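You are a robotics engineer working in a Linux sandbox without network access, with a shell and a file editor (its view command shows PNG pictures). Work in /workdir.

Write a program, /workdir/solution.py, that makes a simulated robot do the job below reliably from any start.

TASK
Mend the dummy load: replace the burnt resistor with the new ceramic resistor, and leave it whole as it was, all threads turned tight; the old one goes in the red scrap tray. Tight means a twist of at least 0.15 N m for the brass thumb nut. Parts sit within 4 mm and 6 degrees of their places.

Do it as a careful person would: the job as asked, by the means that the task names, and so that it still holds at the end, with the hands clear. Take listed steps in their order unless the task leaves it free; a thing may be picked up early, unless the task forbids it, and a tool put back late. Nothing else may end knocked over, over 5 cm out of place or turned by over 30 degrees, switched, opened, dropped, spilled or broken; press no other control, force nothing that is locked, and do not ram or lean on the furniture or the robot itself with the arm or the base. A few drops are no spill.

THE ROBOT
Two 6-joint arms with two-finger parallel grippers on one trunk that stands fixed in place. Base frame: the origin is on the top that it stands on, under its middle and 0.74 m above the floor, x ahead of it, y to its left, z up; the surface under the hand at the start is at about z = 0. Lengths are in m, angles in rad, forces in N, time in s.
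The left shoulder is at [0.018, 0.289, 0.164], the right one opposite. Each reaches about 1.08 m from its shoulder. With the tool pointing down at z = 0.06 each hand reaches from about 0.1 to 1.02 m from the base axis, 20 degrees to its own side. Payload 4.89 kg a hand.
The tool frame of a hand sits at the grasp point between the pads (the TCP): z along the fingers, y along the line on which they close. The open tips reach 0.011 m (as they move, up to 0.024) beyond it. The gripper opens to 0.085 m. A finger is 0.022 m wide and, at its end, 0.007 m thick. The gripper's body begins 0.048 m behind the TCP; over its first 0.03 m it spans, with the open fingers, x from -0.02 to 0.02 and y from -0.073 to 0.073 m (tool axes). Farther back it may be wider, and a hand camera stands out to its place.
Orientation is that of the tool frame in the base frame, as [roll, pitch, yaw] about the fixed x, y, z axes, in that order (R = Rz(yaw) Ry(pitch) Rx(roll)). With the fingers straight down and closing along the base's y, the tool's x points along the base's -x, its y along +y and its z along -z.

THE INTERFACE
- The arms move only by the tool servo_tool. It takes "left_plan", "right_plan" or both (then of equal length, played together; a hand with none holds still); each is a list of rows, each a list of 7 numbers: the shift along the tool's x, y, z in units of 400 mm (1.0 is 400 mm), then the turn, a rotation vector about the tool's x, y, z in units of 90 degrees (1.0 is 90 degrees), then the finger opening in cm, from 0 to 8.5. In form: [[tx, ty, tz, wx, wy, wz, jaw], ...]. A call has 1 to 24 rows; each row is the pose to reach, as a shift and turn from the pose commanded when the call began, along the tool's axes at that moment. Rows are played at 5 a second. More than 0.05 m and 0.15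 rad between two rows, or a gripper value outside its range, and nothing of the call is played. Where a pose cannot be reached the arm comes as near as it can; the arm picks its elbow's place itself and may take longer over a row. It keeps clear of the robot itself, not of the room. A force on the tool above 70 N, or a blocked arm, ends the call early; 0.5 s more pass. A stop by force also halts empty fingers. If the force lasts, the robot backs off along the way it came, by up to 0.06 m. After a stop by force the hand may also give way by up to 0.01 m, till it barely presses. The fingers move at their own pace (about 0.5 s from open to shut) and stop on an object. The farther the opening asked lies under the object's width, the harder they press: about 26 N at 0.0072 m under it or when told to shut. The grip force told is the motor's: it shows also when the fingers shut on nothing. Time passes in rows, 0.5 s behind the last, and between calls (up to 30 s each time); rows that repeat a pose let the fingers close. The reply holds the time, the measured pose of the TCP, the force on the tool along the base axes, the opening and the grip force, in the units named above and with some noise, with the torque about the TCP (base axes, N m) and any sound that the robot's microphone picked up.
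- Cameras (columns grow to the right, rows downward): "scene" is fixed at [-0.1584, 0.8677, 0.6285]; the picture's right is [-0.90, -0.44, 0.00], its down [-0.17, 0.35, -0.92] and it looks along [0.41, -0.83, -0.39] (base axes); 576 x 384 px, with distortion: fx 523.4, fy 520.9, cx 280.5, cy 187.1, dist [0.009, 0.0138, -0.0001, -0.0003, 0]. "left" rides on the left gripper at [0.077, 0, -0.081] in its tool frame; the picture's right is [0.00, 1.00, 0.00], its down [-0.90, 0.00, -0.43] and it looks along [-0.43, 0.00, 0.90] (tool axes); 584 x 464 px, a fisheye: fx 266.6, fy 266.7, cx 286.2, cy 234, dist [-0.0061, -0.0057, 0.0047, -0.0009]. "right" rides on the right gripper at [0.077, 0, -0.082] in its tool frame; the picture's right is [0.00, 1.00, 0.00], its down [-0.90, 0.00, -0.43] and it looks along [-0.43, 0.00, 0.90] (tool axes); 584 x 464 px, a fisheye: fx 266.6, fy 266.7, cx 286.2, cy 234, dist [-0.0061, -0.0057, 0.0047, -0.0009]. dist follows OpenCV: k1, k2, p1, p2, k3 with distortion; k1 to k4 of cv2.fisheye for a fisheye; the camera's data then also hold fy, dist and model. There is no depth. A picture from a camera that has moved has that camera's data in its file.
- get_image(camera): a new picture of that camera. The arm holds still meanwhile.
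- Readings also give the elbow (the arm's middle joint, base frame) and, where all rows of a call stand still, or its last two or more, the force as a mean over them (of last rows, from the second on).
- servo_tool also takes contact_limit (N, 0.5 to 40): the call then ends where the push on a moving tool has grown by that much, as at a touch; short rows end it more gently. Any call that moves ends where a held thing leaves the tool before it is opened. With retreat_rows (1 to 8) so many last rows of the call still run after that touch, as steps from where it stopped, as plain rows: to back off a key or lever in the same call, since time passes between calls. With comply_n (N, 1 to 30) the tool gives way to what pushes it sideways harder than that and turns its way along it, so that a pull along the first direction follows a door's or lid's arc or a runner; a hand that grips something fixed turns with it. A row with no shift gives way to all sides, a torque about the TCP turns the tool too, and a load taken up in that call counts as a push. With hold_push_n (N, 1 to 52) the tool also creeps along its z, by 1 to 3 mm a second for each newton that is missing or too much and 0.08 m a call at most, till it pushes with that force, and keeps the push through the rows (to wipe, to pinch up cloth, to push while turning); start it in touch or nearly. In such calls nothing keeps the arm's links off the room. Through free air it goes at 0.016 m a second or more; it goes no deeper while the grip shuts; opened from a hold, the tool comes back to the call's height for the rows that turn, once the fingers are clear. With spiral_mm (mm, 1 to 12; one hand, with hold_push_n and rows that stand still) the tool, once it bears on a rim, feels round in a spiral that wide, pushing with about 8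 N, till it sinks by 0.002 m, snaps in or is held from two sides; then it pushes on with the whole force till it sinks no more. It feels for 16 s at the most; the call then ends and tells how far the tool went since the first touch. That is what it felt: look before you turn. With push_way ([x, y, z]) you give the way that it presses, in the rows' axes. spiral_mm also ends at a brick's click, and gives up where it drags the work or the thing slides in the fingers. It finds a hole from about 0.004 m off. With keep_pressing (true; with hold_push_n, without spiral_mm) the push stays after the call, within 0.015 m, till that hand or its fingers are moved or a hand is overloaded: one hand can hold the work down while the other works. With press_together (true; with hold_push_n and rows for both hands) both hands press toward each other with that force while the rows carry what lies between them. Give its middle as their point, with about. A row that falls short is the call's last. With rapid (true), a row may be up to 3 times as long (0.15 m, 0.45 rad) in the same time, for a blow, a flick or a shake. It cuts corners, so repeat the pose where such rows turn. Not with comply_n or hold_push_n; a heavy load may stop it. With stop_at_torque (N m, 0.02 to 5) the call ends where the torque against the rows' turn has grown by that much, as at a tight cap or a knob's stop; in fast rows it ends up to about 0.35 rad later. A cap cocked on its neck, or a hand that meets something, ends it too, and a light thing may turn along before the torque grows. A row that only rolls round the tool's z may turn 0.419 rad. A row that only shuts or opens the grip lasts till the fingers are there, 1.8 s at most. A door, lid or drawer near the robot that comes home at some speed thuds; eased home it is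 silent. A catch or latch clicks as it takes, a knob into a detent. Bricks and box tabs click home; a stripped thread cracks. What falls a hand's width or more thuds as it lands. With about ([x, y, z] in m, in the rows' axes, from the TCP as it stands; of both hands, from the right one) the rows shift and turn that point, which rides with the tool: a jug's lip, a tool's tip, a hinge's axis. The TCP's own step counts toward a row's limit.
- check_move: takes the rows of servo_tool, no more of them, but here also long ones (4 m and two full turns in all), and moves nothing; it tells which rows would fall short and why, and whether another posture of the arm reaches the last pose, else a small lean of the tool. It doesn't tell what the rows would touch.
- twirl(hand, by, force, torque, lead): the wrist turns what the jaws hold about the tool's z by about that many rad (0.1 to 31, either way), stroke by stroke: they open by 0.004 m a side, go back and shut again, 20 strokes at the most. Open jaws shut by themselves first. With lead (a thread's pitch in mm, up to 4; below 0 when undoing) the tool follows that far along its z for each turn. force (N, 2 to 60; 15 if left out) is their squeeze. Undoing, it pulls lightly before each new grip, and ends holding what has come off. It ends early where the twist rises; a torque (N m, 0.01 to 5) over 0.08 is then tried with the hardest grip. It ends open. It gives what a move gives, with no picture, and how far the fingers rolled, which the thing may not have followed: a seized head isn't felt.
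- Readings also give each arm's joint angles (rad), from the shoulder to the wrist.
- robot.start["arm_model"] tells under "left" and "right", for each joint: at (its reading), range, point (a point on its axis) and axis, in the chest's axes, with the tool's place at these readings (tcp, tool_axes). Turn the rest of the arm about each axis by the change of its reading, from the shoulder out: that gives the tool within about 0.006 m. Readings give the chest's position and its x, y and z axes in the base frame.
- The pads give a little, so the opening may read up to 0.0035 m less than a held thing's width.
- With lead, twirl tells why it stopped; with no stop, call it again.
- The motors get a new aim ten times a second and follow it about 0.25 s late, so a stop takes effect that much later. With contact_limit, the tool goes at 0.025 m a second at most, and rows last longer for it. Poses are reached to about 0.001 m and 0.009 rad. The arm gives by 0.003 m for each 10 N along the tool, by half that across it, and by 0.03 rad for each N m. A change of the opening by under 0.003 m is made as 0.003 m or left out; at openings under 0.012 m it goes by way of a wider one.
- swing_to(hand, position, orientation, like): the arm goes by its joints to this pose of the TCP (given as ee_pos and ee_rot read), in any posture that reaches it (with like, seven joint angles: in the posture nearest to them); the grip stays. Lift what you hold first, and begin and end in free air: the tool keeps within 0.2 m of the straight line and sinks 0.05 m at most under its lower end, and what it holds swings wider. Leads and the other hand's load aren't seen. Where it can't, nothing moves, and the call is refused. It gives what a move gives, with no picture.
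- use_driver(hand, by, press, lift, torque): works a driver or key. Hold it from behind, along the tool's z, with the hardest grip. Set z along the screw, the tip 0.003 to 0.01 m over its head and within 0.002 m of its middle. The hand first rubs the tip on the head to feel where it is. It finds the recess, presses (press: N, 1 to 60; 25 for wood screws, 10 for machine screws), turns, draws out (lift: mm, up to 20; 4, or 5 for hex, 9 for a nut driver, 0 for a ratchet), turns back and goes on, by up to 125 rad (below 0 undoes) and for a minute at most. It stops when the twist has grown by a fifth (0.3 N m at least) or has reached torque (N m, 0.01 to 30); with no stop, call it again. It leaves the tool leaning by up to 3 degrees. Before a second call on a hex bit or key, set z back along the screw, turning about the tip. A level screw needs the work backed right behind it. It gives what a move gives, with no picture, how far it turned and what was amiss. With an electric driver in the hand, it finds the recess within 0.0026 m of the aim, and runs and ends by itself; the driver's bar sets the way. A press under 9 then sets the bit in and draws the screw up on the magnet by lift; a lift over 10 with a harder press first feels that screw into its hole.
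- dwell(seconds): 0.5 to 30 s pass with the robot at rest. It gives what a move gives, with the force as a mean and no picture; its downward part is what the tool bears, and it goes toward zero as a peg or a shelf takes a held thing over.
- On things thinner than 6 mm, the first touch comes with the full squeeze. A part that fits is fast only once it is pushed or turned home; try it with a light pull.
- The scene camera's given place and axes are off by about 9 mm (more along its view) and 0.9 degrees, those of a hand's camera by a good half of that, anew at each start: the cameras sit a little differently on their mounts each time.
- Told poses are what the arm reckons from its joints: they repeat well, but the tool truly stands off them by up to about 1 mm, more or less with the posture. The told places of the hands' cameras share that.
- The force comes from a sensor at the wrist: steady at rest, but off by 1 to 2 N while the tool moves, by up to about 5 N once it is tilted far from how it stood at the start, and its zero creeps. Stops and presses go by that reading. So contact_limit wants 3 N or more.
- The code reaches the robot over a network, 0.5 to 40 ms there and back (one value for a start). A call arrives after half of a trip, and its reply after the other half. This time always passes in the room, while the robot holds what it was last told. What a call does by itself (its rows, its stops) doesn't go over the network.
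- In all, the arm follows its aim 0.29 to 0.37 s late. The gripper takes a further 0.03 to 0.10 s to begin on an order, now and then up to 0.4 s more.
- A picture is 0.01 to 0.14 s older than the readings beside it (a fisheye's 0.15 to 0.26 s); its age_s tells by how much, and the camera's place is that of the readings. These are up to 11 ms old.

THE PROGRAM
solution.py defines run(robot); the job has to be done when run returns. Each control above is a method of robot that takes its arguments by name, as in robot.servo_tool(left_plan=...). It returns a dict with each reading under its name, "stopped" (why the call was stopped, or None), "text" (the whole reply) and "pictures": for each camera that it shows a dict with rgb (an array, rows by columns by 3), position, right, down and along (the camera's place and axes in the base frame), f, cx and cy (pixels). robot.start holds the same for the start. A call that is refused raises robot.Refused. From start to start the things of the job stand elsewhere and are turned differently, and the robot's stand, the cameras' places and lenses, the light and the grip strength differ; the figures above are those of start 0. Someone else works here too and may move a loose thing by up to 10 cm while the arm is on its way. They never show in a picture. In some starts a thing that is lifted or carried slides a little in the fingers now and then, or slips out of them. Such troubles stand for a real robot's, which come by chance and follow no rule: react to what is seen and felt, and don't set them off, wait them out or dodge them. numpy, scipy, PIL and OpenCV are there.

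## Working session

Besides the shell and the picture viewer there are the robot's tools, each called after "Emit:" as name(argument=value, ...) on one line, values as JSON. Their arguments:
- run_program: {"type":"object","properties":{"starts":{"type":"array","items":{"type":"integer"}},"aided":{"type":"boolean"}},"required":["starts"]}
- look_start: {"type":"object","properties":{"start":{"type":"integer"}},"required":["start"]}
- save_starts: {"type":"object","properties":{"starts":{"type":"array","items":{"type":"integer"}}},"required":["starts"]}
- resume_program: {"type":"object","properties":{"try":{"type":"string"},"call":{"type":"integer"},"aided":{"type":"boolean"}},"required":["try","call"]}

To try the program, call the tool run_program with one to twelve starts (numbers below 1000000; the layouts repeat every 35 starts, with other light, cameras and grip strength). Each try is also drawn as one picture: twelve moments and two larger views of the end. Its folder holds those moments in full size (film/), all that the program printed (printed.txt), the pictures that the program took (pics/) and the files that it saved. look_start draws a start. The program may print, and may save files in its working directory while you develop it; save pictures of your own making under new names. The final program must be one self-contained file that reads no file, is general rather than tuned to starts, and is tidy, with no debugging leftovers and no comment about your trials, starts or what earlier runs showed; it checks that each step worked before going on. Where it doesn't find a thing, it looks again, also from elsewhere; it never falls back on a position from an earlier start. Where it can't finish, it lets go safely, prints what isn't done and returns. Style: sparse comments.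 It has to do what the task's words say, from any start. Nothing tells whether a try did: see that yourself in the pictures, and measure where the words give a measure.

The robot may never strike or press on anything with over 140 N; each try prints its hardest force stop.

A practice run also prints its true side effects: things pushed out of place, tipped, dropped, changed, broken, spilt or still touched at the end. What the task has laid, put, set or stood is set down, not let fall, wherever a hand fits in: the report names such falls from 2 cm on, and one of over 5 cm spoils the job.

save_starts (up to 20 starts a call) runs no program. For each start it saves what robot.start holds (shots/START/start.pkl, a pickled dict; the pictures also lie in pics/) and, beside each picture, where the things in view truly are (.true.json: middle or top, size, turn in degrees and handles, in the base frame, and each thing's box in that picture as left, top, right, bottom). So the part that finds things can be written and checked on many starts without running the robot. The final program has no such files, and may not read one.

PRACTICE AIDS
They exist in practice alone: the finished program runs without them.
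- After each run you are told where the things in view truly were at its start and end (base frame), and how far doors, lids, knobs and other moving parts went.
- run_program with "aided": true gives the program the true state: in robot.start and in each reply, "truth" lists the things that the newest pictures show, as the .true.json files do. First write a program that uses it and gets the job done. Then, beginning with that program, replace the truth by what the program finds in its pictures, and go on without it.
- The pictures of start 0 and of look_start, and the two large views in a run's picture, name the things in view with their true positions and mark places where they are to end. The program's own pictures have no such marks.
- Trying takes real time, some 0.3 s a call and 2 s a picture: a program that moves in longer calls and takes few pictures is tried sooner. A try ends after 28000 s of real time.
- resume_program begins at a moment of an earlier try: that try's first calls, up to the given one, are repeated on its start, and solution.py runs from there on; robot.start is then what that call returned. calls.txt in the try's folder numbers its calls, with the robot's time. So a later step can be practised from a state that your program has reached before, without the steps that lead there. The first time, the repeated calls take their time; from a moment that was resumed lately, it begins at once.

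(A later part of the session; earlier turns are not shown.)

```bash
cd /workdir; grep -v WHY runs/025_start2/log.txt | cut -c1-150 | head -90; grep WHY runs/025_start2/log.txt | shuf -n 6 --random-source=/bin/ls | cut -c1-500
```

```text
yaw 1.57 z 0.04 tilt 0
0.13 xx......xxxx
0.18 x.......xxxx
0.23 x........xxx
0.28 ..........xx
0.33 ...........x
0.38 ..........xx
0.45 ..........xx
yaw 1.57 z 0.135 tilt 0
0.13 x.......xxxx
0.18 x.......xxxx
0.23 x........xxx
0.28 .........xxx
0.33 ..........xx
0.38 ..........xx
0.45 .........xxx
yaw 0.0 z 0.135 tilt 0
0.13 x......xxxxx
0.18 x.......xxxx
0.23 .........xxx
0.28 .........xxx
0.33 ..........xx
0.38 ..........xx
0.45 .........xxx
yaw 1.57 z 0.03 tilt 1.05
0.13 ....xxxxxxxx
0.18 .....xxxxxxx
0.23 .....xxxxxxx
0.28 .....xxxxxxx
0.33 ......xxxxxx
0.38 .....xxxxxxx
0.45 .....xxxxxxx
yaw -1.5 z 0.03 tilt 1.05
0.13 xxxx....xxxx
0.18 xxxx....xxxx
0.23 xxx.......xx
0.28 .xx.........
0.33 ............
0.38 ............
0.45 ............
yaw 0 z 0.03 tilt 1.05
0.13 x......xxxxx
0.18 ..........xx
0.23 .........xxx
0.28 .........xxx
0.33 ........xxxx
0.38 .......xxxxx
0.45 ......xxxxxx
yaw 3.1 z 0.03 tilt 1.05
0.13 xxxxx..xxxxx
0.18 xxxxx..xxxxx
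0.23 xx.xxxxxxxxx
0.28 xx..xxxxxxxx
0.33 xx....xxxxxx
0.38 xx......xxxx
0.45 x........xxx
WHY [0.45 0.5  0.03 0.   1.05 3.1 ] right hand would fall short: row 1 (row 1: the arm would meet the other arm; short by 0.183 m and 0.733 rad; no clear posture reaches the last pose from here)
WHY [0.33 0.25 0.03 0.   1.05 3.1 ] right hand would fall short: row 1 (row 1: the arm would meet the robot's body; short by 0.01 m and 0.07 rad; no clear posture reaches the last pose from here; it does with the tool turned by [0.122, 0.0, 0.227] rad about the base axes)
WHY [0.28 0.45 0.04 0.   0.   1.57] right hand would fall short: row 1 (row 1: the arm would meet the other arm; short by 0.029 m and 0.0 rad; no clear posture reaches the last pose from here; it does with the tool turned by [0.262, 0.0, 0.0] rad about the base axes)
WHY [ 0.18 -0.1   0.03  0.    1.05  3.1 ] right hand would fall short: row 1 (row 1: the arm would meet the robot's body; short by 0.074 m and 0.401 rad; no clear posture reaches the last pose from here; it does with the tool turned by [0.122, 0.0, 0.227] rad about the base axes)
WHY [0.33 0.45 0.03 0.   1.05 3.1 ] right hand would fall short: row 1 (row 1: the arm would meet the other arm; short by 0.137 m and 0.628 rad; no clear posture reaches the last pose from here; it does with the tool turned by [0.192, 0.367, 0.314] rad about the base axes)
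WHY [0.23 0.5  0.04 0.   0.   1.57] right hand would fall short: row 1 (row 1: the arm would meet the other arm; short by 0.132 m and 0.0 rad; no clear posture reaches the last pose from here)
```

```bash
cd /workdir; cat dev/p1_vision.py
```

```text
"""Mend the dummy load with the right hand, guided by that hand's camera and force sensor."""
from functools import partial

import cv2
import numpy as np
from scipy.optimize import least_squares
from scipy.spatial.transform import Rotation

HAND, IDLE_HAND = 'right', 'left'
FLIP = np.array([-1.0, 1.0, -1.0])      # tool axes to hand axes: z up, the camera on the -x side
SHOULDER = np.array([0.018, -0.289])
CAMERA_BACK = 0.077
WRIST_RANGE = 2.88

BOARD_Z = 0.01
BOARD_TINT = np.array([-0.37, -0.16])   # log(R/G), log(B/G)
STUDS = (-0.064, 0.064)
POCKETS = (-0.038, 0.0, 0.038)
STUD_TOP = 0.078
TRAY_FLOOR = 0.004
THREAD = 0.006
PITCH = 0.001
TIGHT, TIGHT_ENOUGH = 0.24, 0.19
TRAVEL_HEIGHT = 0.125
SPARE_OPENING = 0.012

RED, YELLOW, LIGHT = (1, -1, 0), (1, 0, -1), (0.33, 0.34, 0.33)
UP = np.array([0, 0, 1.0])
X, Y, Z, ROLL, TILT, YAW = range(6)
FLAT = (X, Y, YAW)


class Failure(Exception):
    """A step cannot be finished."""


class Setback(Exception):
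    """A step went wrong and may be tried again."""


def frame(x=0.0, y=0.0, z=0.0, roll=0.0, tilt=0.0, yaw=0.0):
    pose = np.eye(4)
    pose[:3, :3] = Rotation.from_euler('xyz', [roll, tilt, yaw]).as_matrix()
    pose[:3, 3] = x, y, z
    return pose


def numbers(pose):
    return np.r_[pose[:3, 3], Rotation.from_matrix(pose[:3, :3]).as_euler('xyz')]


def between(first, second):
    return np.linalg.inv(first) @ second


def carry(pose, points):
    return np.asarray(points, float) @ pose[:3, :3].T + pose[:3, 3]


def heading(pose):
    return np.arctan2(pose[1, 0], pose[0, 0])


def lean(pose):
    return np.arccos(min(pose[2, 2], 1))


def level(pose, z=None):
    return frame(*pose[:2, 3], pose[2, 3] if z is None else z, yaw=heading(pose))


def turned_near(pose, yaw, period=np.pi):
    """The same place, turned by whole periods to the heading nearest to yaw."""
    return pose @ frame(yaw=yaw + wrap(heading(pose) - yaw, period) - heading(pose))


def apart(first, second):
    return np.linalg.norm(first[:2, 3] - second[:2, 3])


def wrap(angle, period=2 * np.pi):
    return (angle + period / 2) % period - period / 2


def ramp(value, low, high):
    return np.clip((value - low) / (high - low), 0, 1)


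def lattice(xs, ys, z):
    return np.stack(np.broadcast_arrays(np.asarray(xs)[:, None], np.asarray(ys)[None, :], z), -1)


def finger_reach(opening):
    return np.interp(opening, [0.025, 0.04, 0.056, 0.07, 0.085], [0.0235, 0.0225, 0.02, 0.017, 0.011])


# An edge sample is a row of six vectors: point, tangent, way out, two face normals, colour weights.
def edge_rows(points, *vectors):
    return np.stack(np.broadcast_arrays(points, *[np.asarray(v, float) for v in vectors]), 1)


def box_edges(box, colour, step=0.002):
    middle, half, unit, rows = np.array(box[:3]), np.array(box[3:]), np.eye(3), []
    for k in range(3):
        i, j = (k + 1) % 3, (k + 2) % 3
        count = max(1, int(2 * half[k] / step) - 1)
        line = middle + np.outer((np.arange(count) - (count - 1) / 2) * step, unit[k])
        for a in (unit[i], -unit[i]):
            for b in (unit[j], -unit[j]):
                rows.append(edge_rows(line + (a + b) * half, unit[k], a + b, a, b, colour))
    return np.vstack(rows)


def rectangle_edges(middle, half, colour, sense=1, step=0.002):
    """A level rectangle that is always seen from above; sense -1 makes it a hole."""
    unit, rows = np.eye(3), []
    for k in range(2):
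        count = max(1, int(2 * half[k] / step - 0.5))
        line = middle + np.outer((np.arange(count) - (count - 1) / 2) * step, unit[k])
        for way in (unit[1 - k], -unit[1 - k]):
            rows.append(edge_rows(line + way * half[1 - k], unit[k], sense * way, UP, -UP, colour))
    return np.vstack(rows)


def circle(count):
    angle = np.arange(count) * 2 * np.pi / count
    return np.stack([np.cos(angle), np.sin(angle), 0 * angle], 1)


def circle_edges(x, radius, colour, sense=1):
    radial = circle(int(radius * 5000) + 5)
    return edge_rows(radial * radius + [x, 0, 0], np.cross(UP, radial), sense * radial, UP, -UP, colour)


class Part:
    """A thing's model. Its origin is the middle of its top face; the fingers close along its y."""

    def __init__(self, name, size, tint, outline=RED, marks=(), free=(X, Y, Z, YAW),
                 seat=0.0, entry=0.0, grip=0.012, home=(0.0, 0.0)):
        self.name, self.size, self.tint, self.free = name, np.array(size), tint, free
        self.round = YAW not in free
        self.box = np.r_[0, 0, -size[2] / 2, self.size / 2]
        self.edges = np.vstack(([box_edges(self.box, outline)] if outline else []) + list(marks))
        self.seat = seat        # the height of its top in the load
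        self.entry = entry      # how far over the seat the studs or the pocket begin to guide it
        self.grip = grip        # the height of the grasp point over its top
        self.home = home        # where it is best put by, in the load's axes


NUT_RIM = circle_edges(0, 0.0123, YELLOW)
SLOTS = np.vstack([rectangle_edges((0.008 * k - 0.044, y, 0), (0.0015, 0.007), LIGHT, -1, 0.003)
                   for k in range(12) for y in (-0.015, 0.015)])
NUTS = [Part(f'{which} thumb nut', (0.024, 0.024, 0.014), 'brass', None,
             [NUT_RIM, circle_edges(0, 0.003, (0.6, 0.4, 0), -1)], (X, Y, Z), seat=0.076, entry=0.01, home=home)
        for which, home in (('right', (-0.125, 0.105)), ('left', (0.14, 0.105)))]
NUT = NUTS[0]
HOOD = Part('hood', (0.158, 0.056, 0.03), 'pale', RED, [SLOTS] + [circle_edges(x, 0.004, LIGHT, -1) for x in STUDS],
            range(6), seat=0.062, entry=0.018, grip=0.0, home=(0.01, 0.108))
BAR = Part('clamp bar', (0.144, 0.016, 0.009), 'orange', RED, [circle_edges(x, 0.00375, RED, -1) for x in STUDS],
           (X, Y, Z, TILT, YAW), seat=0.058, entry=0.029, grip=0.017, home=(0.0, -0.095))
RESISTOR = Part('new resistor', (0.016, 0.04, 0.017), 'pale', (1, -0.6, 0), seat=0.049, entry=0.005, home=(-0.15, 0))
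BURNT = Part('burnt resistor', (0.016, 0.04, 0.017), 'dark', (0.5, -1, 0), seat=0.049, entry=0.005, home=(-0.15, 0))
TRAY = Part('scrap tray', (0.076, 0.086, 0.024), 'red')
SINK = Part('dummy load', (0.17, 0.096, 0.032), 'solid', seat=0.032)

# The load's origin lies on the board under its middle, with x through the studs.
FRAMES = np.vstack([rectangle_edges((x, 0, 0.0367), (0.0113, 0.0234), (1, 0.3, -1)) for x in POCKETS])


def crosses(eye, points, boxes):
    """Tells for each point whether a box lies between it and the eye."""
    if len(boxes) == 0:
        return np.zeros(len(points), bool)
    boxes = np.asarray(boxes, float)[None]
    way = (points - eye)[:, None] + 1e-12
    low, high = (boxes[..., :3] - boxes[..., 3:] - eye) / way, (boxes[..., :3] + boxes[..., 3:] - eye) / way
    enter, leave = np.minimum(low, high).max(2), np.maximum(low, high).min(2)
    return ((enter < leave) & (enter < 1)).any(1)


class Camera:
    """What is learnt about the hand camera: its offset on the mount and its colour balance."""

    def __init__(self):
        self.lever = None       # from the grasp point to the camera, in the camera's axes
        self.offset = np.eye(4)
        self.gain = np.ones(3, np.float32)

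    def balance(self, view):
        rgb = view.smooth[view.tint('board') > 0.5] / self.gain
        if len(rgb) > 3000:
            red, blue = np.exp(BOARD_TINT - np.median(np.log(rgb[:, ::2] / rgb[:, 1:2]), 0))
            self.gain = np.array([red, 1, blue], np.float32) * 100 / np.median(rgb[:, 1])


class View:
    """One fisheye picture with the hand's pose and opening."""

    def __init__(self, picture, camera, hand, opening):
        self.picture, self.camera, self.hand, self.opening = picture, camera, hand, opening
        self.rgb = picture['rgb'].astype(np.float32) * camera.gain
        self.smooth = cv2.GaussianBlur(self.rgb, (0, 0), 0.9)
        left, _, right = np.linalg.svd(np.array([picture[k] for k in ('right', 'down', 'along')]).T)
        axes, self.mount = left @ right, np.eye(4)
        if camera.lever is None:
            camera.lever = (picture['position'] - hand[:3, 3]) @ axes
        self.mount[:3, :3], self.mount[:3, 3] = axes, hand[:3, 3] + axes @ camera.lever

    @property
    def eye(self):
        return (self.mount @ self.camera.offset)[:3, 3]

    def project(self, points):
        pose, lens = self.mount @ self.camera.offset, self.picture
        local = (points - pose[:3, 3]) @ pose[:3, :3]
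        radius = np.hypot(local[..., 0], local[..., 1]) + 1e-12
        angle = np.arctan2(radius, local[..., 2])
        scale = angle * np.polyval(np.r_[np.asarray(lens['dist'])[::-1], 1], angle ** 2) / radius
        return local[..., :2] * scale[..., None] * [lens['f'], lens['fy']] + [lens['cx'], lens['cy']]

    def sees(self, points):
        pixel, lens = self.project(points), self.picture
        inside = (pixel > 4).all(-1) & (pixel < np.array(self.rgb.shape[1::-1]) - 5).all(-1)
        inside &= np.linalg.norm(pixel - [lens['cx'], lens['cy']], axis=-1) < 1.05 * lens['f']
        half, tip = self.opening / 2 - 0.001, finger_reach(self.opening) + 0.002
        fingers = [(0, side * (half + 0.05), 0.05 - tip, 0.013, 0.05, 0.05) for side in (-1, 1)]
        to_hand = np.linalg.inv(self.hand)
        hidden = crosses(carry(to_hand, self.eye), carry(to_hand, points).reshape(-1, 3),
                         fingers + [(0, 0, 0.08, 0.025, 0.1, 0.035)])
        return inside & ~hidden.reshape(inside.shape)

    def sample(self, image, points):
        pixel = self.project(points).astype(np.float32)
        return cv2.remap(image, pixel[..., 0], pixel[..., 1], cv2.INTER_LINEAR)

    def tint(self, name):
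        """How well each pixel fits a colour, from 0 to 1."""
        rgb = self.smooth + 2
        red, blue, light = np.log(rgb[..., 0] / rgb[..., 1]), np.log(rgb[..., 2] / rgb[..., 1]), rgb[..., 1]
        plain = ramp(abs(red), 0.17, 0.11)
        return {
            'board': lambda: ramp(red, -0.23, -0.31) * ramp(blue, 0.02, -0.04) * ramp(light, 15, 25),
            'green': lambda: ramp(red, -0.1, -0.18) * ramp(light, 12, 22),
            'brass': lambda: ramp(red, 0.42, 0.32) * ramp(red, -0.1, -0.02) * np.maximum(
                ramp(blue, -0.25, -0.45), ramp(blue, -0.06, -0.14) * ramp(self.picture['rgb'][..., 0], 235, 250)),
            'orange': lambda: ramp(red, 0.25, 0.4) * ramp(red + 2 * blue, 0.4, 0.2),
            'red': lambda: ramp(red, 0.4, 0.6) * ramp(red + 2 * blue, 0.2, 0.4),
            'pale': lambda: plain * ramp(abs(blue), 0.25, 0.15) * ramp(light, 50, 75),
            'solid': lambda: 1 - self.tint('green'),
            'dark': lambda: ramp(abs(red), 0.28, 0.18) * ramp(light, 75, 55),
        }[name]().astype(np.float32)

    def find_edges(self, edges, pose, reach, blinds=()):
        """Looks across each visible edge for the steepest step in its colour, within reach pixels."""
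        eye = carry(np.linalg.inv(pose), self.eye)
        facing = np.einsum('nkj,nj->nk', edges[:, 3:5], eye - edges[:, 0]) > 0
        edges = edges[facing[:, 0] != facing[:, 1]]
        edges = edges[self.sees(carry(pose, edges[:, 0])) & ~crosses(eye, edges[:, 0], blinds)]
        if len(edges) == 0:
            return np.zeros((0, 3)), np.zeros((0, 2)), np.zeros((0, 2)), np.zeros(0, bool)
        pixel, ahead, out = (self.project(carry(pose, edges[:, 0] + 1e-4 * way))
                             for way in (0, edges[:, 1], edges[:, 2]))
        along = (ahead - pixel) / (np.linalg.norm(ahead - pixel, axis=1, keepdims=True) + 1e-12)
        normal = along[:, ::-1] * [1, -1]
        normal *= np.sign(((out - pixel) * normal).sum(1, keepdims=True))
        steps = np.arange(-reach - 1.5, reach + 1.6, 0.5)
        profile = 0
        for aside in (-1, 0, 1):
            spots = ((pixel + aside * along)[:, None] + steps[:, None] * normal[:, None]).astype(np.float32)
            colours = cv2.remap(self.rgb, spots[..., 0], spots[..., 1], cv2.INTER_CUBIC)
            profile = profile + np.einsum('nsc,nc->ns', colours, edges[:, 5]) / 3
        drop = profile[:, :-4] + profile[:, 1:-3] - profile[:, 3:-1] - profile[:, 4:]
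        best, rows = drop[:, 1:-1].argmax(1) + 1, np.arange(len(edges))
        before, peak, after = (drop[rows, best + k] for k in (-1, 0, 1))
        shift = steps[best + 2] + 0.25 * np.clip((before - after) / (before - 2 * peak + after - 1e-6), -2, 2)
        return edges[:, 0], pixel + shift[:, None] * normal, normal, peak > 12


def fit(views, edges, pose, free=FLAT, reaches=(5, 3, 2, 1.5), blinds=(), calibrate=False):
    """Moves the pose along its free axes till the edges lie on the pictures; gives it and the share that does."""
    camera, free, share = views[0].camera, list(free), 0.0
    for reach in reaches:
        found = [view.find_edges(edges, pose, reach, blinds) for view in views]
        if sum(strong.sum() for *_, strong in found) < 12:
            return pose, 0.0
        offset = camera.offset

        def moved(values):
            change = np.zeros(6)
            change[free] = values[1:len(free) + 1]
            if calibrate:
                camera.offset = offset @ frame(*values[-6:])
            return pose @ frame(*change)

        def misses(values):
            trial = moved(values)
            gaps = [((view.project(carry(trial, points)) - pixel) * normal).sum(1)[strong]
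                    for view, (points, pixel, normal, strong) in zip(views, found)]
            return np.r_[np.concatenate(gaps) + 1000 * values[0], 2000 * values[0], 20 * values[1:]]

        result = least_squares(misses, np.zeros(1 + len(free) + 6 * calibrate), loss='cauchy',
                               f_scale=reach / 4, x_scale='jac', max_nfev=15)
        pose = moved(result.x)
        share = (abs(result.fun[:-len(result.x)]) < 0.9).sum() / sum(len(points) for points, *_ in found)
    return pose, share


def mean_over(image, mask):
    return cv2.filter2D(image, -1, (mask / mask.sum()).astype(np.float32))


def candidates(view, part, z, ground='green', cell=0.002):
    """Poses at height z where the part's colour fills its outline, with the ground around it; best first."""
    size = part.size
    xs, ys = (np.arange(-reach, reach, cell) + middle for reach, middle in zip((0.3, 0.46), view.eye))
    points = lattice(xs, ys, z)
    seen = view.sees(points)
    own = view.sample(view.tint(part.tint), points) * seen
    around = view.sample(view.tint(ground), points) * seen if ground else 1 - own
    span = int((np.hypot(*size[:2]) / 2 + 0.016) / cell)
    grid = lattice(*[np.arange(-span, span + 1) * cell] * 2, 0.0)
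    best, turn = np.full(own.shape, -1.0), np.zeros(own.shape)
    for yaw in [0.0] if part.round else np.linspace(0, np.pi, 36, endpoint=False):
        local = abs(carry(frame(yaw=-yaw), grid)[..., :2])
        beyond = local - size[:2] / 2
        gap = np.linalg.norm(local, axis=-1) - size[0] / 2 if part.round else beyond.max(-1)
        ring, ends = (gap > 0.003) & (gap < 0.012), beyond[..., 0] > beyond[..., 1]
        score = mean_over(own, ramp(gap, 0, -cell)) * np.minimum(mean_over(around, ring & ends),
                                                                 mean_over(around, ring & ~ends))
        turn[score > best] = yaw
        best = np.maximum(best, score)
    found = []
    while len(found) < 5 and best.max() > 0.3:
        i, j = np.unravel_index(best.argmax(), best.shape)
        found.append((frame(xs[i], ys[j], z, yaw=turn[i, j]), best[i, j]))
        best[np.hypot(*(points[..., :2] - points[i, j, :2]).transpose(2, 0, 1)) < max(size[:2]) * 0.8] = 0
    return found


def calibrate(views, hood):
    """Finds the camera's offset and the hood's pose together: first by the nuts, then by the slots."""
    camera, sightings = views[0].camera, []
    for view in views:
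        nuts = [pose for pose, _ in candidates(view, NUT, hood[2, 3] + 0.011, None)]
        for x in STUDS:
            stud = hood @ frame(x, 0, 0.011)
            near = [nut for nut in nuts if apart(nut, stud) < 0.03]
            rim = carry(stud, circle(8) * 0.018)
            if near and view.sees(rim).all():
                sightings.append((view, np.array([x, 0, 0.011]), view.project(near[0][:3, 3])))
    if len(sightings) < 6:
        return hood, 0.0
    offset = camera.offset

    def misses(values):
        camera.offset = offset @ frame(*values[3:])
        pose = hood @ frame(values[0], values[1], yaw=values[2])
        return np.concatenate([view.project(carry(pose, point)) - pixel for view, point, pixel in sightings])

    values = least_squares(misses, np.zeros(6), loss='soft_l1', x_scale='jac').x
    camera.offset = offset @ frame(*values[3:])
    hood = hood @ frame(values[0], values[1], yaw=values[2])
    return fit(views, SLOTS, hood, (X, Y, Z, YAW), (4, 3, 3, 2, 1.5, 1.5), calibrate=True)


def imprint(view, pose, margin=(0, 0)):
    """The print on a resistor's top face, with the shading taken out."""
    xs, ys = (np.arange(-half, half + 1) * 0.0004 for half in np.add((9, 37), margin))
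    patch = np.log(view.sample(view.rgb.mean(2), carry(pose, lattice(xs, ys, 0.0))) + 5)
    return patch - cv2.GaussianBlur(patch, (0, 0), 4)


def likeness(view, pose, sample, margin):
    return cv2.matchTemplate(imprint(view, pose, margin), sample, cv2.TM_CCOEFF_NORMED).max()


def match(views, part, guess):
    """The best fit of a part near the guess, whose height is uncertain."""
    best = guess, 0.0
    for dz in (0, -0.01, 0.01, -0.02, 0.02):
        for dx in (0, -0.008, 0.008, -0.016, 0.016) if part is HOOD else (0,):
            result = fit(views, part.edges, guess @ frame(dx, 0, dz), part.free, (8, 5, 3, 2, 1.5))
            best = max(best, result, key=lambda item: item[1])
        if best[1] > 0.7:
            break
    return best
```

```bash
cd /workdir; wc dev/p2_job.py; sed -n 1,420p dev/p2_job.py
```

```text
  693  3592 32805 dev/p2_job.py


def gripper_points(opening):
    """Points on the outside of the fingers, the gripper's body and its camera, in hand axes."""
    tip, half, points = finger_reach(opening), opening / 2, []
    for height in np.arange(0, 0.081, 0.008):
        thick = np.interp(height, [0.018, 0.03, 0.045, 0.075], [0.008, 0.018, 0.033, 0.05])
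        wide = np.interp(height, [0.025, 0.06], [0.011, 0.02])
        ys = np.linspace(half, min(half + thick, 0.073), 4)
        points.append(lattice([-wide, 0, wide], np.r_[ys, -ys], height - tip).reshape(-1, 3))
    points.append(lattice(np.linspace(-0.1, -0.04, 5), np.linspace(-0.02, 0.02, 4), 0.058).reshape(-1, 3))
    return np.vstack(points)


def wrist_middle(point):
    return np.arctan2(*(np.asarray(point[:2]) - SHOULDER)[::-1])


def hand_goal(pose):
    goal, middle = numbers(pose), wrist_middle(pose[:2, 3])
    goal[YAW] = middle + wrap(goal[YAW] - middle)
    return goal


def raised(goal, height):
    return np.asarray(goal) + [0, 0, height, 0, 0, 0]


class Arm:
    """One arm. Goals are (x, y, z, roll, tilt, yaw) of the hand; yaw counts whole turns of the wrist."""

    def __init__(self, robot, side):
        self.robot, self.side = robot, side
        self.read(robot.start)
        self.aim, self.jaw = self.at.copy(), min(self.opening, 0.085)

    def read(self, reply):
        def get(name):
            return np.array(reply[f'{self.side}_{name}'], float)

        self.pose = frame(*get('ee_pos'), *get('ee_rot')) @ np.diag([*FLIP, 1])
        self.force, self.twist, self.opening = get('ft_force'), float(get('moment')[2]), float(get('opening'))
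        joints = get('joint angles') * (1 if self.side == 'right' else -1)
        self.at, self.wrist = numbers(self.pose), joints[6]
        self.at[YAW] = joints[0] - joints[6] + wrap(self.at[YAW] - joints[0] + joints[6])

    def plan(self, steps):
        rows = [np.r_[shift * FLIP / 0.4, turn * FLIP / (np.pi / 2), 100 * self.jaw].tolist() for shift, turn in steps]
        return {f'{self.side}_plan': rows}

    def steps_to(self, goals):
        shifts = [between(frame(*self.aim), frame(*goal)) for goal in goals]
        return [(shift[:3, 3], Rotation.from_matrix(shift[:3, :3]).as_rotvec()) for shift in shifts]

    def reaches(self, *goals):
        if any(abs(goal[YAW] - wrist_middle(goal)) > WRIST_RANGE for goal in goals):
            return False
        goals = [np.r_[goal[:YAW], self.aim[YAW]] for goal in goals]
        return 'fall short' not in self.robot.check_move(**self.plan(self.steps_to(goals)))['text']

    def play(self, steps, **options):
        """Tells whether the rows ended at the force or torque asked for; any other stop is a setback."""
        reply = self.robot.servo_tool(**self.plan(steps), **options)
        self.read(reply)
        stop = reply['stopped'] or ('out of reach' if 'out of reach' in reply['text'] else '')
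        if stop and 'asked' not in stop:
            self.aim = self.at.copy()
            raise Setback(stop)
        return bool(stop)

    def move(self, goal, jaw=None, step=0.045, still=0, **options):
        """Goes straight to the goal; tells whether a touch ended the move."""
        self.jaw = self.jaw if jaw is None else min(jaw, 0.085)
        start, change = self.aim, np.asarray(goal, float) - self.aim
        count = max(1, int(np.ceil(max(np.linalg.norm(change[:3]) / step, np.linalg.norm(change[3:]) / 0.14))))
        path = [start + change * min(k / count, 1) for k in range(1, count + still + 1)]
        for piece in np.array_split(path, (len(path) + 19) // 20):
            if self.play(self.steps_to(piece), **options):
                weight = change * [1, 1, 1, 1e-3, 1e-3, 1e-3]
                self.aim = start + change * np.clip((self.at - start) @ weight / (change @ weight + 1e-12), 0, 1)
                return True
            self.aim = piece[-1]
        return False

    def rise(self, height, **options):
        return self.move(raised(self.aim, height), **options)

    def settle(self, goal, tolerance, lever=0.0):
        """The joints stick and slip, so the hand comes in afresh till it rests near enough to the goal."""
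        for attempt in range(12):
            miss = goal - self.at
            if np.hypot(*miss[:2]) + lever * abs(miss[YAW]) < tolerance * (1 + attempt / 16):
                return
            target = self.aim + 0.35 * miss
            self.play(self.steps_to([target + [0.002, -0.001, 0.002, 0, 0, 0.15 * lever], target]))
            self.aim = target

    def spin(self, angle, lead=0.0, pace=0.41, **options):
        """Rolls the hand about its own axis, rising by lead for each turn to the left; tells of a torque stop."""
        count = int(np.ceil(abs(angle) / pace)) or 1
        angles = angle * np.arange(1, count + 1) / count
        stopped = self.play([(UP * a * lead / (2 * np.pi), UP * a) for a in angles], **options)
        self.aim = self.at.copy() if stopped else numbers(frame(*self.aim) @ frame(z=angle * lead / (2 * np.pi), yaw=angle))
        self.aim[YAW] = self.at[YAW] + wrap(self.aim[YAW] - self.at[YAW])
        return stopped

    def grip(self, jaw):
        self.move(self.aim, jaw, still=1)
        return self.opening

    def wait(self, seconds=0.5):
        self.read(self.robot.dwell(seconds=seconds))


class Job:
    def __init__(self, robot):
        self.robot, self.arm, self.camera = robot, Arm(robot, HAND), Camera()
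        self.board = BOARD_Z
        self.load = self.bench = None       # the load's pose now, and as first seen
        self.places = {SINK: 0.0, HOOD: 0.0, BAR: 0.0, **dict(zip(NUTS, STUDS))}
        self.fitted = {HOOD, BAR, BURNT, *NUTS}
        self.lying = {}                     # the last known poses of loose things
        self.turns = dict.fromkeys(NUTS, 0.0)
        self.held = self.inside = None      # the part in the fingers and its pose there
        self.spot = None                    # where to put it by; None while it has not been lifted
        self.hood_play = np.eye(4)          # how far the hood sits off the middle of its place
        self.label = self.own_label = None

    # Moving and looking

    def travel(self, goal, jaw=None):
        arm, height, step = self.arm, self.board + TRAVEL_HEIGHT, 0.025 if self.held else 0.045
        if arm.aim[Z] < height - 0.01:
            arm.rise(height - arm.aim[Z], step=0.025)
        goal = raised(goal, max(height - goal[Z], 0))
        arm.move(goal, jaw, step)
        if (abs(arm.aim - arm.at) > [0.0015, 0.0015, 0.002, 0.015, 0.015, 0.015]).any():
            arm.aim = arm.at.copy()
            arm.move(goal)

    def picture(self):
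        self.arm.wait()
        picture = self.robot.get_image(camera=HAND)['pictures'][HAND]
        return View(picture, self.camera, self.arm.pose, self.arm.opening)

    def look_down(self, pose, back=0.0, turns=(0, -2.5, -1.2)):
        """A picture with the camera straight over the pose, or so far back from it."""
        for turn in turns:
            camera = frame(*pose[:2, 3], self.board + TRAVEL_HEIGHT, yaw=heading(self.load) + turn)
            goal = hand_goal(camera @ frame(CAMERA_BACK - back))
            if self.arm.reaches(goal):
                self.travel(goal)
                return self.picture()
        return None

    def surveys(self):
        x, y = (0.33, 0.08) if self.bench is None else self.bench[:2, 3]
        for dx, dy, z, yaw in ((0.04, 0, 0.29, 0), (0.02, -0.2, 0.27, 0), (0.02, 0.2, 0.27, 0),
                               (-0.04, 0, 0.27, 1.5), (0.08, 0, 0.35, 0)):
            goal = np.array([x + dx, y + dy, self.board + z, 0, 0, yaw])
            if self.arm.reaches(goal):
                self.travel(goal)
                yield self.picture()

    def seat(self, part):
        return self.load @ frame(self.places[part], 0, part.seat)

    def old_resistors(self):
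        return [self.load @ frame(x, 0, RESISTOR.seat) for x in POCKETS if x != self.places.get(BURNT)]

    def on_load(self, pose):
        return (abs(between(self.load, pose)[:2, 3]) < [0.104, 0.05]).all()

    def on_bench(self, pose):
        x, y = between(self.bench, pose)[:2, 3]
        return abs(x) < 0.45 and -0.15 < y < 0.24

    def clearance(self, hand, opening, part):
        """The least gap between the gripper and the known things around the part."""
        points = carry(hand, gripper_points(opening))
        boxes = [SINK.box + [0, 0, SINK.seat, 0, 0, 0], (0, 0, 0.02, 0.104, 0.013, 0.012)]
        boxes += [(x, 0, 0.055, 0.003, 0.003, 0.023) for x in STUDS]
        things = [(self.load, box) for box in boxes] + [(pose, RESISTOR.box) for pose in self.old_resistors()]
        things += [(self.seat(other), other.box) for other in self.fitted if other in self.places]
        things += [(pose, other.box) for other, pose in self.lying.items() if other is not part]
        gaps = [(abs(carry(np.linalg.inv(pose), points) - box[:3]) - box[3:]).max(1).min() for pose, box in things]
        behind_board = carry(np.linalg.inv(self.bench), points) @ [0, 1, 0.5] + 0.158
        return min(*gaps, behind_board.min())

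    # Finding things

    def find_load(self):
        for view in self.surveys():
            self.camera.balance(view)
            view = View(view.picture, self.camera, view.hand, view.opening)
            nuts = [pose for pose, score in candidates(view, NUT, self.board + NUT.seat, None) if score > 0.5]
            for hood, _ in candidates(view, HOOD, self.board + HOOD.seat, None):
                if all(any(apart(nut, hood @ frame(x)) < 0.015 for nut in nuts) for x in STUDS):
                    if self.calibrate_on(turned_near(hood, wrist_middle(hood[:2, 3]) + 0.5)):
                        return
        raise Setback('the dummy load was not found')

    def calibrate_on(self, hood):
        views = []
        for turn, ahead, height, tilt in ((-1, 0.05, 0.095, 0.35), (-1, 0.06, 0.065, 0), (-1, 0, 0.065, -0.45),
                                          (1, 0.06, 0.065, 0), (0, 0, 0.065, 0), (0, 0.07, 0.065, 0)):
            self.travel(hand_goal(hood @ frame(yaw=turn * np.pi / 2) @ frame(ahead, 0, height, tilt=tilt)))
            views.append(self.picture())
        hood, share = calibrate(views, hood)
        if share < 0.7:
            self.camera.offset = np.eye(4)
            return False
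        self.load = self.bench = hood @ frame(z=-HOOD.seat)
        self.board = self.load[2, 3]
        return True

    def measure_load(self, view, guess):
        shifts = [0, -0.008, 0.008] if HOOD in self.fitted else [0]
        fits = []
        for shift in shifts:
            if HOOD in self.fitted:
                inside = frame(z=HOOD.seat) @ self.hood_play
                hood, share = fit([view], HOOD.edges, guess @ inside @ frame(shift))
                fits.append((hood @ np.linalg.inv(inside), share / 0.5))
            else:
                blinds = [RESISTOR.box + [x, 0, RESISTOR.seat, 0, 0, 0] for x in POCKETS]
                blinds += [BAR.box + [0, 0, BAR.seat, 0, 0, 0]] * (BAR in self.fitted)
                load, share = fit([view], FRAMES, guess, reaches=(8, 5, 3, 2, 1.5), blinds=blinds)
                fits.append((load, share / 0.65))
        return max(fits, key=lambda item: item[1])

    def track_load(self):
        """Measures the load's place anew from above, and searches for it if it has gone."""
        for guess in self.guesses(SINK, self.seat(SINK)):
            guess = turned_near(level(guess, self.board), heading(self.load))
            view = self.look_down(guess)
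            load, quality = self.measure_load(view, guess) if view else (None, 0)
            if quality >= 1:
                self.load = load
                return view
        raise Setback('the dummy load was lost from sight')

    def sightings(self, view, part):
        """Rough poses of what looks like the part, on the bench or on the load."""
        known = [pose for other, pose in self.lying.items() if other is not part and other.tint == part.tint]
        known += [self.seat(nut) for nut in NUTS if nut in self.fitted and part.round]
        known += self.old_resistors() * (part is RESISTOR)
        for rest in (0,) if part in (SINK, TRAY) else (0, SINK.seat + 0.01, HOOD.seat):
            ground = None if rest else 'green'
            for pose, _ in candidates(view, part, self.board + rest + part.size[2], ground)[:3]:
                if self.on_bench(pose) and all(apart(pose, other) > 0.014 for other in known):
                    if part is SINK or self.on_load(pose) == (rest > 0):
                        yield pose

    def guesses(self, part, last):
        if last is not None:
            yield last
        for view in self.surveys():
            yield from self.sightings(view, part)

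    def inspect(self, part, guess):
        """The pose of the part if it lies at or near the guess, measured from two places; else None."""
        above = self.look_down(guess)
        if above is None:
            return None
        starts = [guess]
        for rough in self.sightings(above, part):
            if apart(rough, guess) < 0.12:
                starts.append(rough)
            if len(starts) > 3:
                break
        pictured, views = guess, None
        for start in starts:
            if apart(start, pictured) > 0.025:
                above, pictured, views = self.look_down(start), start, None
            views = views or [view for view in (above, self.look_down(pictured, 0.06)) if view]
            if not views:
                continue
            turns = (0, np.pi / 2) if part is TRAY else (0,)
            pose, share = max((match(views, part, start @ frame(yaw=turn)) for turn in turns), key=lambda item: item[1])
            if share > 0.55:
                if abs(pose[2, 3] - self.board - part.size[2]) < 0.004 and lean(pose) < 0.05:
                    pose = level(pose, self.board + part.size[2])
                return fit(views[:1], part.edges, pose, (X, Y) if part.round else FLAT, (3, 2, 1.5))[0]
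        return None

    def find(self, part):
        last = self.lying.get(part)
        for guess in self.guesses(part, last):
            pose = self.inspect(part, guess)
            if pose is not None:
                self.lying[part] = pose if last is None else turned_near(pose, heading(last))
                return self.lying[part]
        raise Setback(f'the {part.name} was not found')

    def find_on_stud(self, nut):
        """Where the nut's top is, if it is on its stud."""
        guess = self.seat(nut) @ frame(z=max(self.turns[nut], 0) * PITCH)
        view = self.look_down(guess)
        for pose, _ in candidates(view, nut, guess[2, 3], None):
            if apart(pose, guess) < 0.008:
                pose, share = fit([view], NUT_RIM, pose, (X, Y), (8, 5, 3, 2))
                if share > 0.6:
                    return pose[:3, 3].copy()
        self.track_load()
        raise Setback(f'the {nut.name} is not on its stud')

    def free_spot(self, part):
        """A pose on bare board, with room for the part and the hand."""
        view, cell, jaw = next(self.surveys()), 0.004, part.size[1] + SPARE_OPENING
        for other in {RESISTOR, TRAY} - self.fitted - {self.held, part}:
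            for pose, score in candidates(view, other, self.board + other.size[2])[:1]:
                if score > 0.5 and self.on_bench(pose) and not self.on_load(pose):
                    self.lying.setdefault(other, pose)
        grid = lattice(np.arange(-0.32, 0.32, cell), np.arange(-0.2, 0.2, cell), 0.0)
        points = carry(self.bench, grid)
        bare = (view.sample(cv2.GaussianBlur(view.tint('board'), (0, 0), 1.5), points) > 0.5) & view.sees(points)
        room = cv2.distanceTransform(np.pad(bare, 1).astype(np.uint8), cv2.DIST_L2, 5)[1:-1, 1:-1] * cell
        room = cv2.erode(room, np.ones((int(part.size[0] / cell) | 1, int(part.size[1] / cell) | 1), np.uint8))
        cost = np.linalg.norm(grid[..., :2] - part.home, axis=-1) + 8 * np.maximum(0.024 - room, 0)
        refused = []
        for index in np.argsort(cost, axis=None)[:6000]:
            i, j = np.unravel_index(index, cost.shape)
            pose = self.bench @ frame(*grid[i, j, :2], part.size[2])
            hand = pose @ frame(z=part.grip)
            if room[i, j] > 0.005 and all(apart(pose, other) > 0.03 for other in refused):
                if self.clearance(hand, jaw, part) > 0.006:
                    if self.arm.reaches(hand_goal(hand @ frame(CAMERA_BACK, 0, 0.1)), hand_goal(hand)):
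                        return pose
                    refused.append(pose)
        raise Setback(f'there is no room for the {part.name}')

    # Taking and putting

    def close_on(self, part, hand, width):
        """Brings the open fingers round a part and shuts them."""
        arm = self.arm
        self.travel(hand, width + SPARE_OPENING)
        if arm.move(hand, step=0.005, contact_limit=5):
            if arm.at[Z] - hand[Z] > 0.003:
                raise Setback(f'the fingers met something at the {part.name}')
            hand = raised(arm.aim, 0.002)
            arm.move(hand)
        arm.settle(hand, 0.0006)
        self.shut_on(part, width)

    def shut_on(self, part, width):
        if abs(self.arm.grip(0.0) - width) > 0.003:
            self.arm.grip(width + SPARE_OPENING)
            raise Setback(f'the {part.name} was not between the fingers')

    def grasp_for(self, part, pose):
        """The hand's pose in the part's axes that leaves the most suitable room, and the width to be held."""
        if part.round:
            options = [frame(z=part.grip, yaw=heading(self.load) - heading(pose) - k * np.pi / 6) for k in range(7)]
        else:
            options = [frame(z=part.grip, yaw=yaw) for yaw in (0, np.pi)]
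            options.sort(key=lambda option: abs(wrap(heading(pose @ option) - heading(self.load) + 0.6)))
        if part in (RESISTOR, BURNT):
            options += [frame(0, y, part.grip, yaw=yaw) for y in (0, -0.009, 0.009) for yaw in (np.pi / 2, -np.pi / 2)]
        for margin in (0.004, 0.001, -0.002):
            for option in options:
                width = part.size[Y if part.round or abs(option[0, 0]) > 0.5 else X]
                if self.clearance(pose @ option, width + SPARE_OPENING, part) > margin:
                    if self.arm.reaches(hand_goal(pose @ option)):
                        return option, width
        raise Setback(f'there is no room for the fingers round the {part.name}')

    def pick_up(self, part, pose, spot, grasp=None):
        option, width = grasp or self.grasp_for(part, pose)
        self.close_on(part, hand_goal(pose @ option), width)
        self.hold(part, pose)
        if part is RESISTOR and width == part.size[Y]:
            self.read_label()
        self.arm.rise(0.001)
        if self.on_load(pose) and self.arm.rise(part.entry + 0.003, step=0.005, contact_limit=7):
            raise Setback(f'the {part.name} does not come free')
        self.spot = spot

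    def hold(self, part, pose):
        inside = numbers(between(self.arm.pose, pose))
        yaw = 0.0 if part.round else np.round(inside[YAW] / np.pi * 2) * np.pi / 2
        self.held, self.inside, self.spot = part, frame(inside[X], 0, inside[Z], yaw=yaw), None
        self.fitted.discard(part)
        self.lying[part] = pose

    def read_label(self):
        """Takes the held resistor to be turned so that its print reads like that of the others."""
        view = self.picture()
        self.inside = max((self.inside @ frame(yaw=yaw) for yaw in (0, np.pi)),
                          key=lambda inside: likeness(view, view.hand @ inside, self.label, (5, 6)))
        self.own_label = imprint(view, view.hand @ self.inside)

    def measure_held(self):
        """Measures the part's pose in the fingers, where it may have slid."""
        part, view = self.held, self.picture()
        if self.arm.opening < part.size[Y] - 0.004:
            raise Setback(f'the {part.name} left the fingers')
        starts = [view.hand @ self.inside @ frame(z=-slide) for slide in np.arange(-0.002, 0.011, 0.0005)]
        if part is RESISTOR:
            fits = [(start, likeness(view, start, self.own_label, (0, 5))) for start in starts]
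        else:
            free = [axis for axis in part.free if axis not in (ROLL, TILT)]
            fits = [fit([view], part.edges, start, free, (4, 3, 2, 1.5)) for start in starts[4::8]]
        pose, share = max(fits, key=lambda item: item[1])
        self.note(f'held {share:.2f}', between(view.hand, pose))
        if share < 0.55:
            raise Setback(f'the {part.name} has shifted in the fingers')
        self.inside = between(view.hand, pose)

    def note(self, tag, pose=None):
        pass

    def goal_for(self, pose):
        return hand_goal(pose @ np.linalg.inv(self.inside))

    def height_over(self, pose):
        return (self.arm.pose @ self.inside)[2, 3] - pose[2, 3]

    def release(self, pose, spare=SPARE_OPENING):
```

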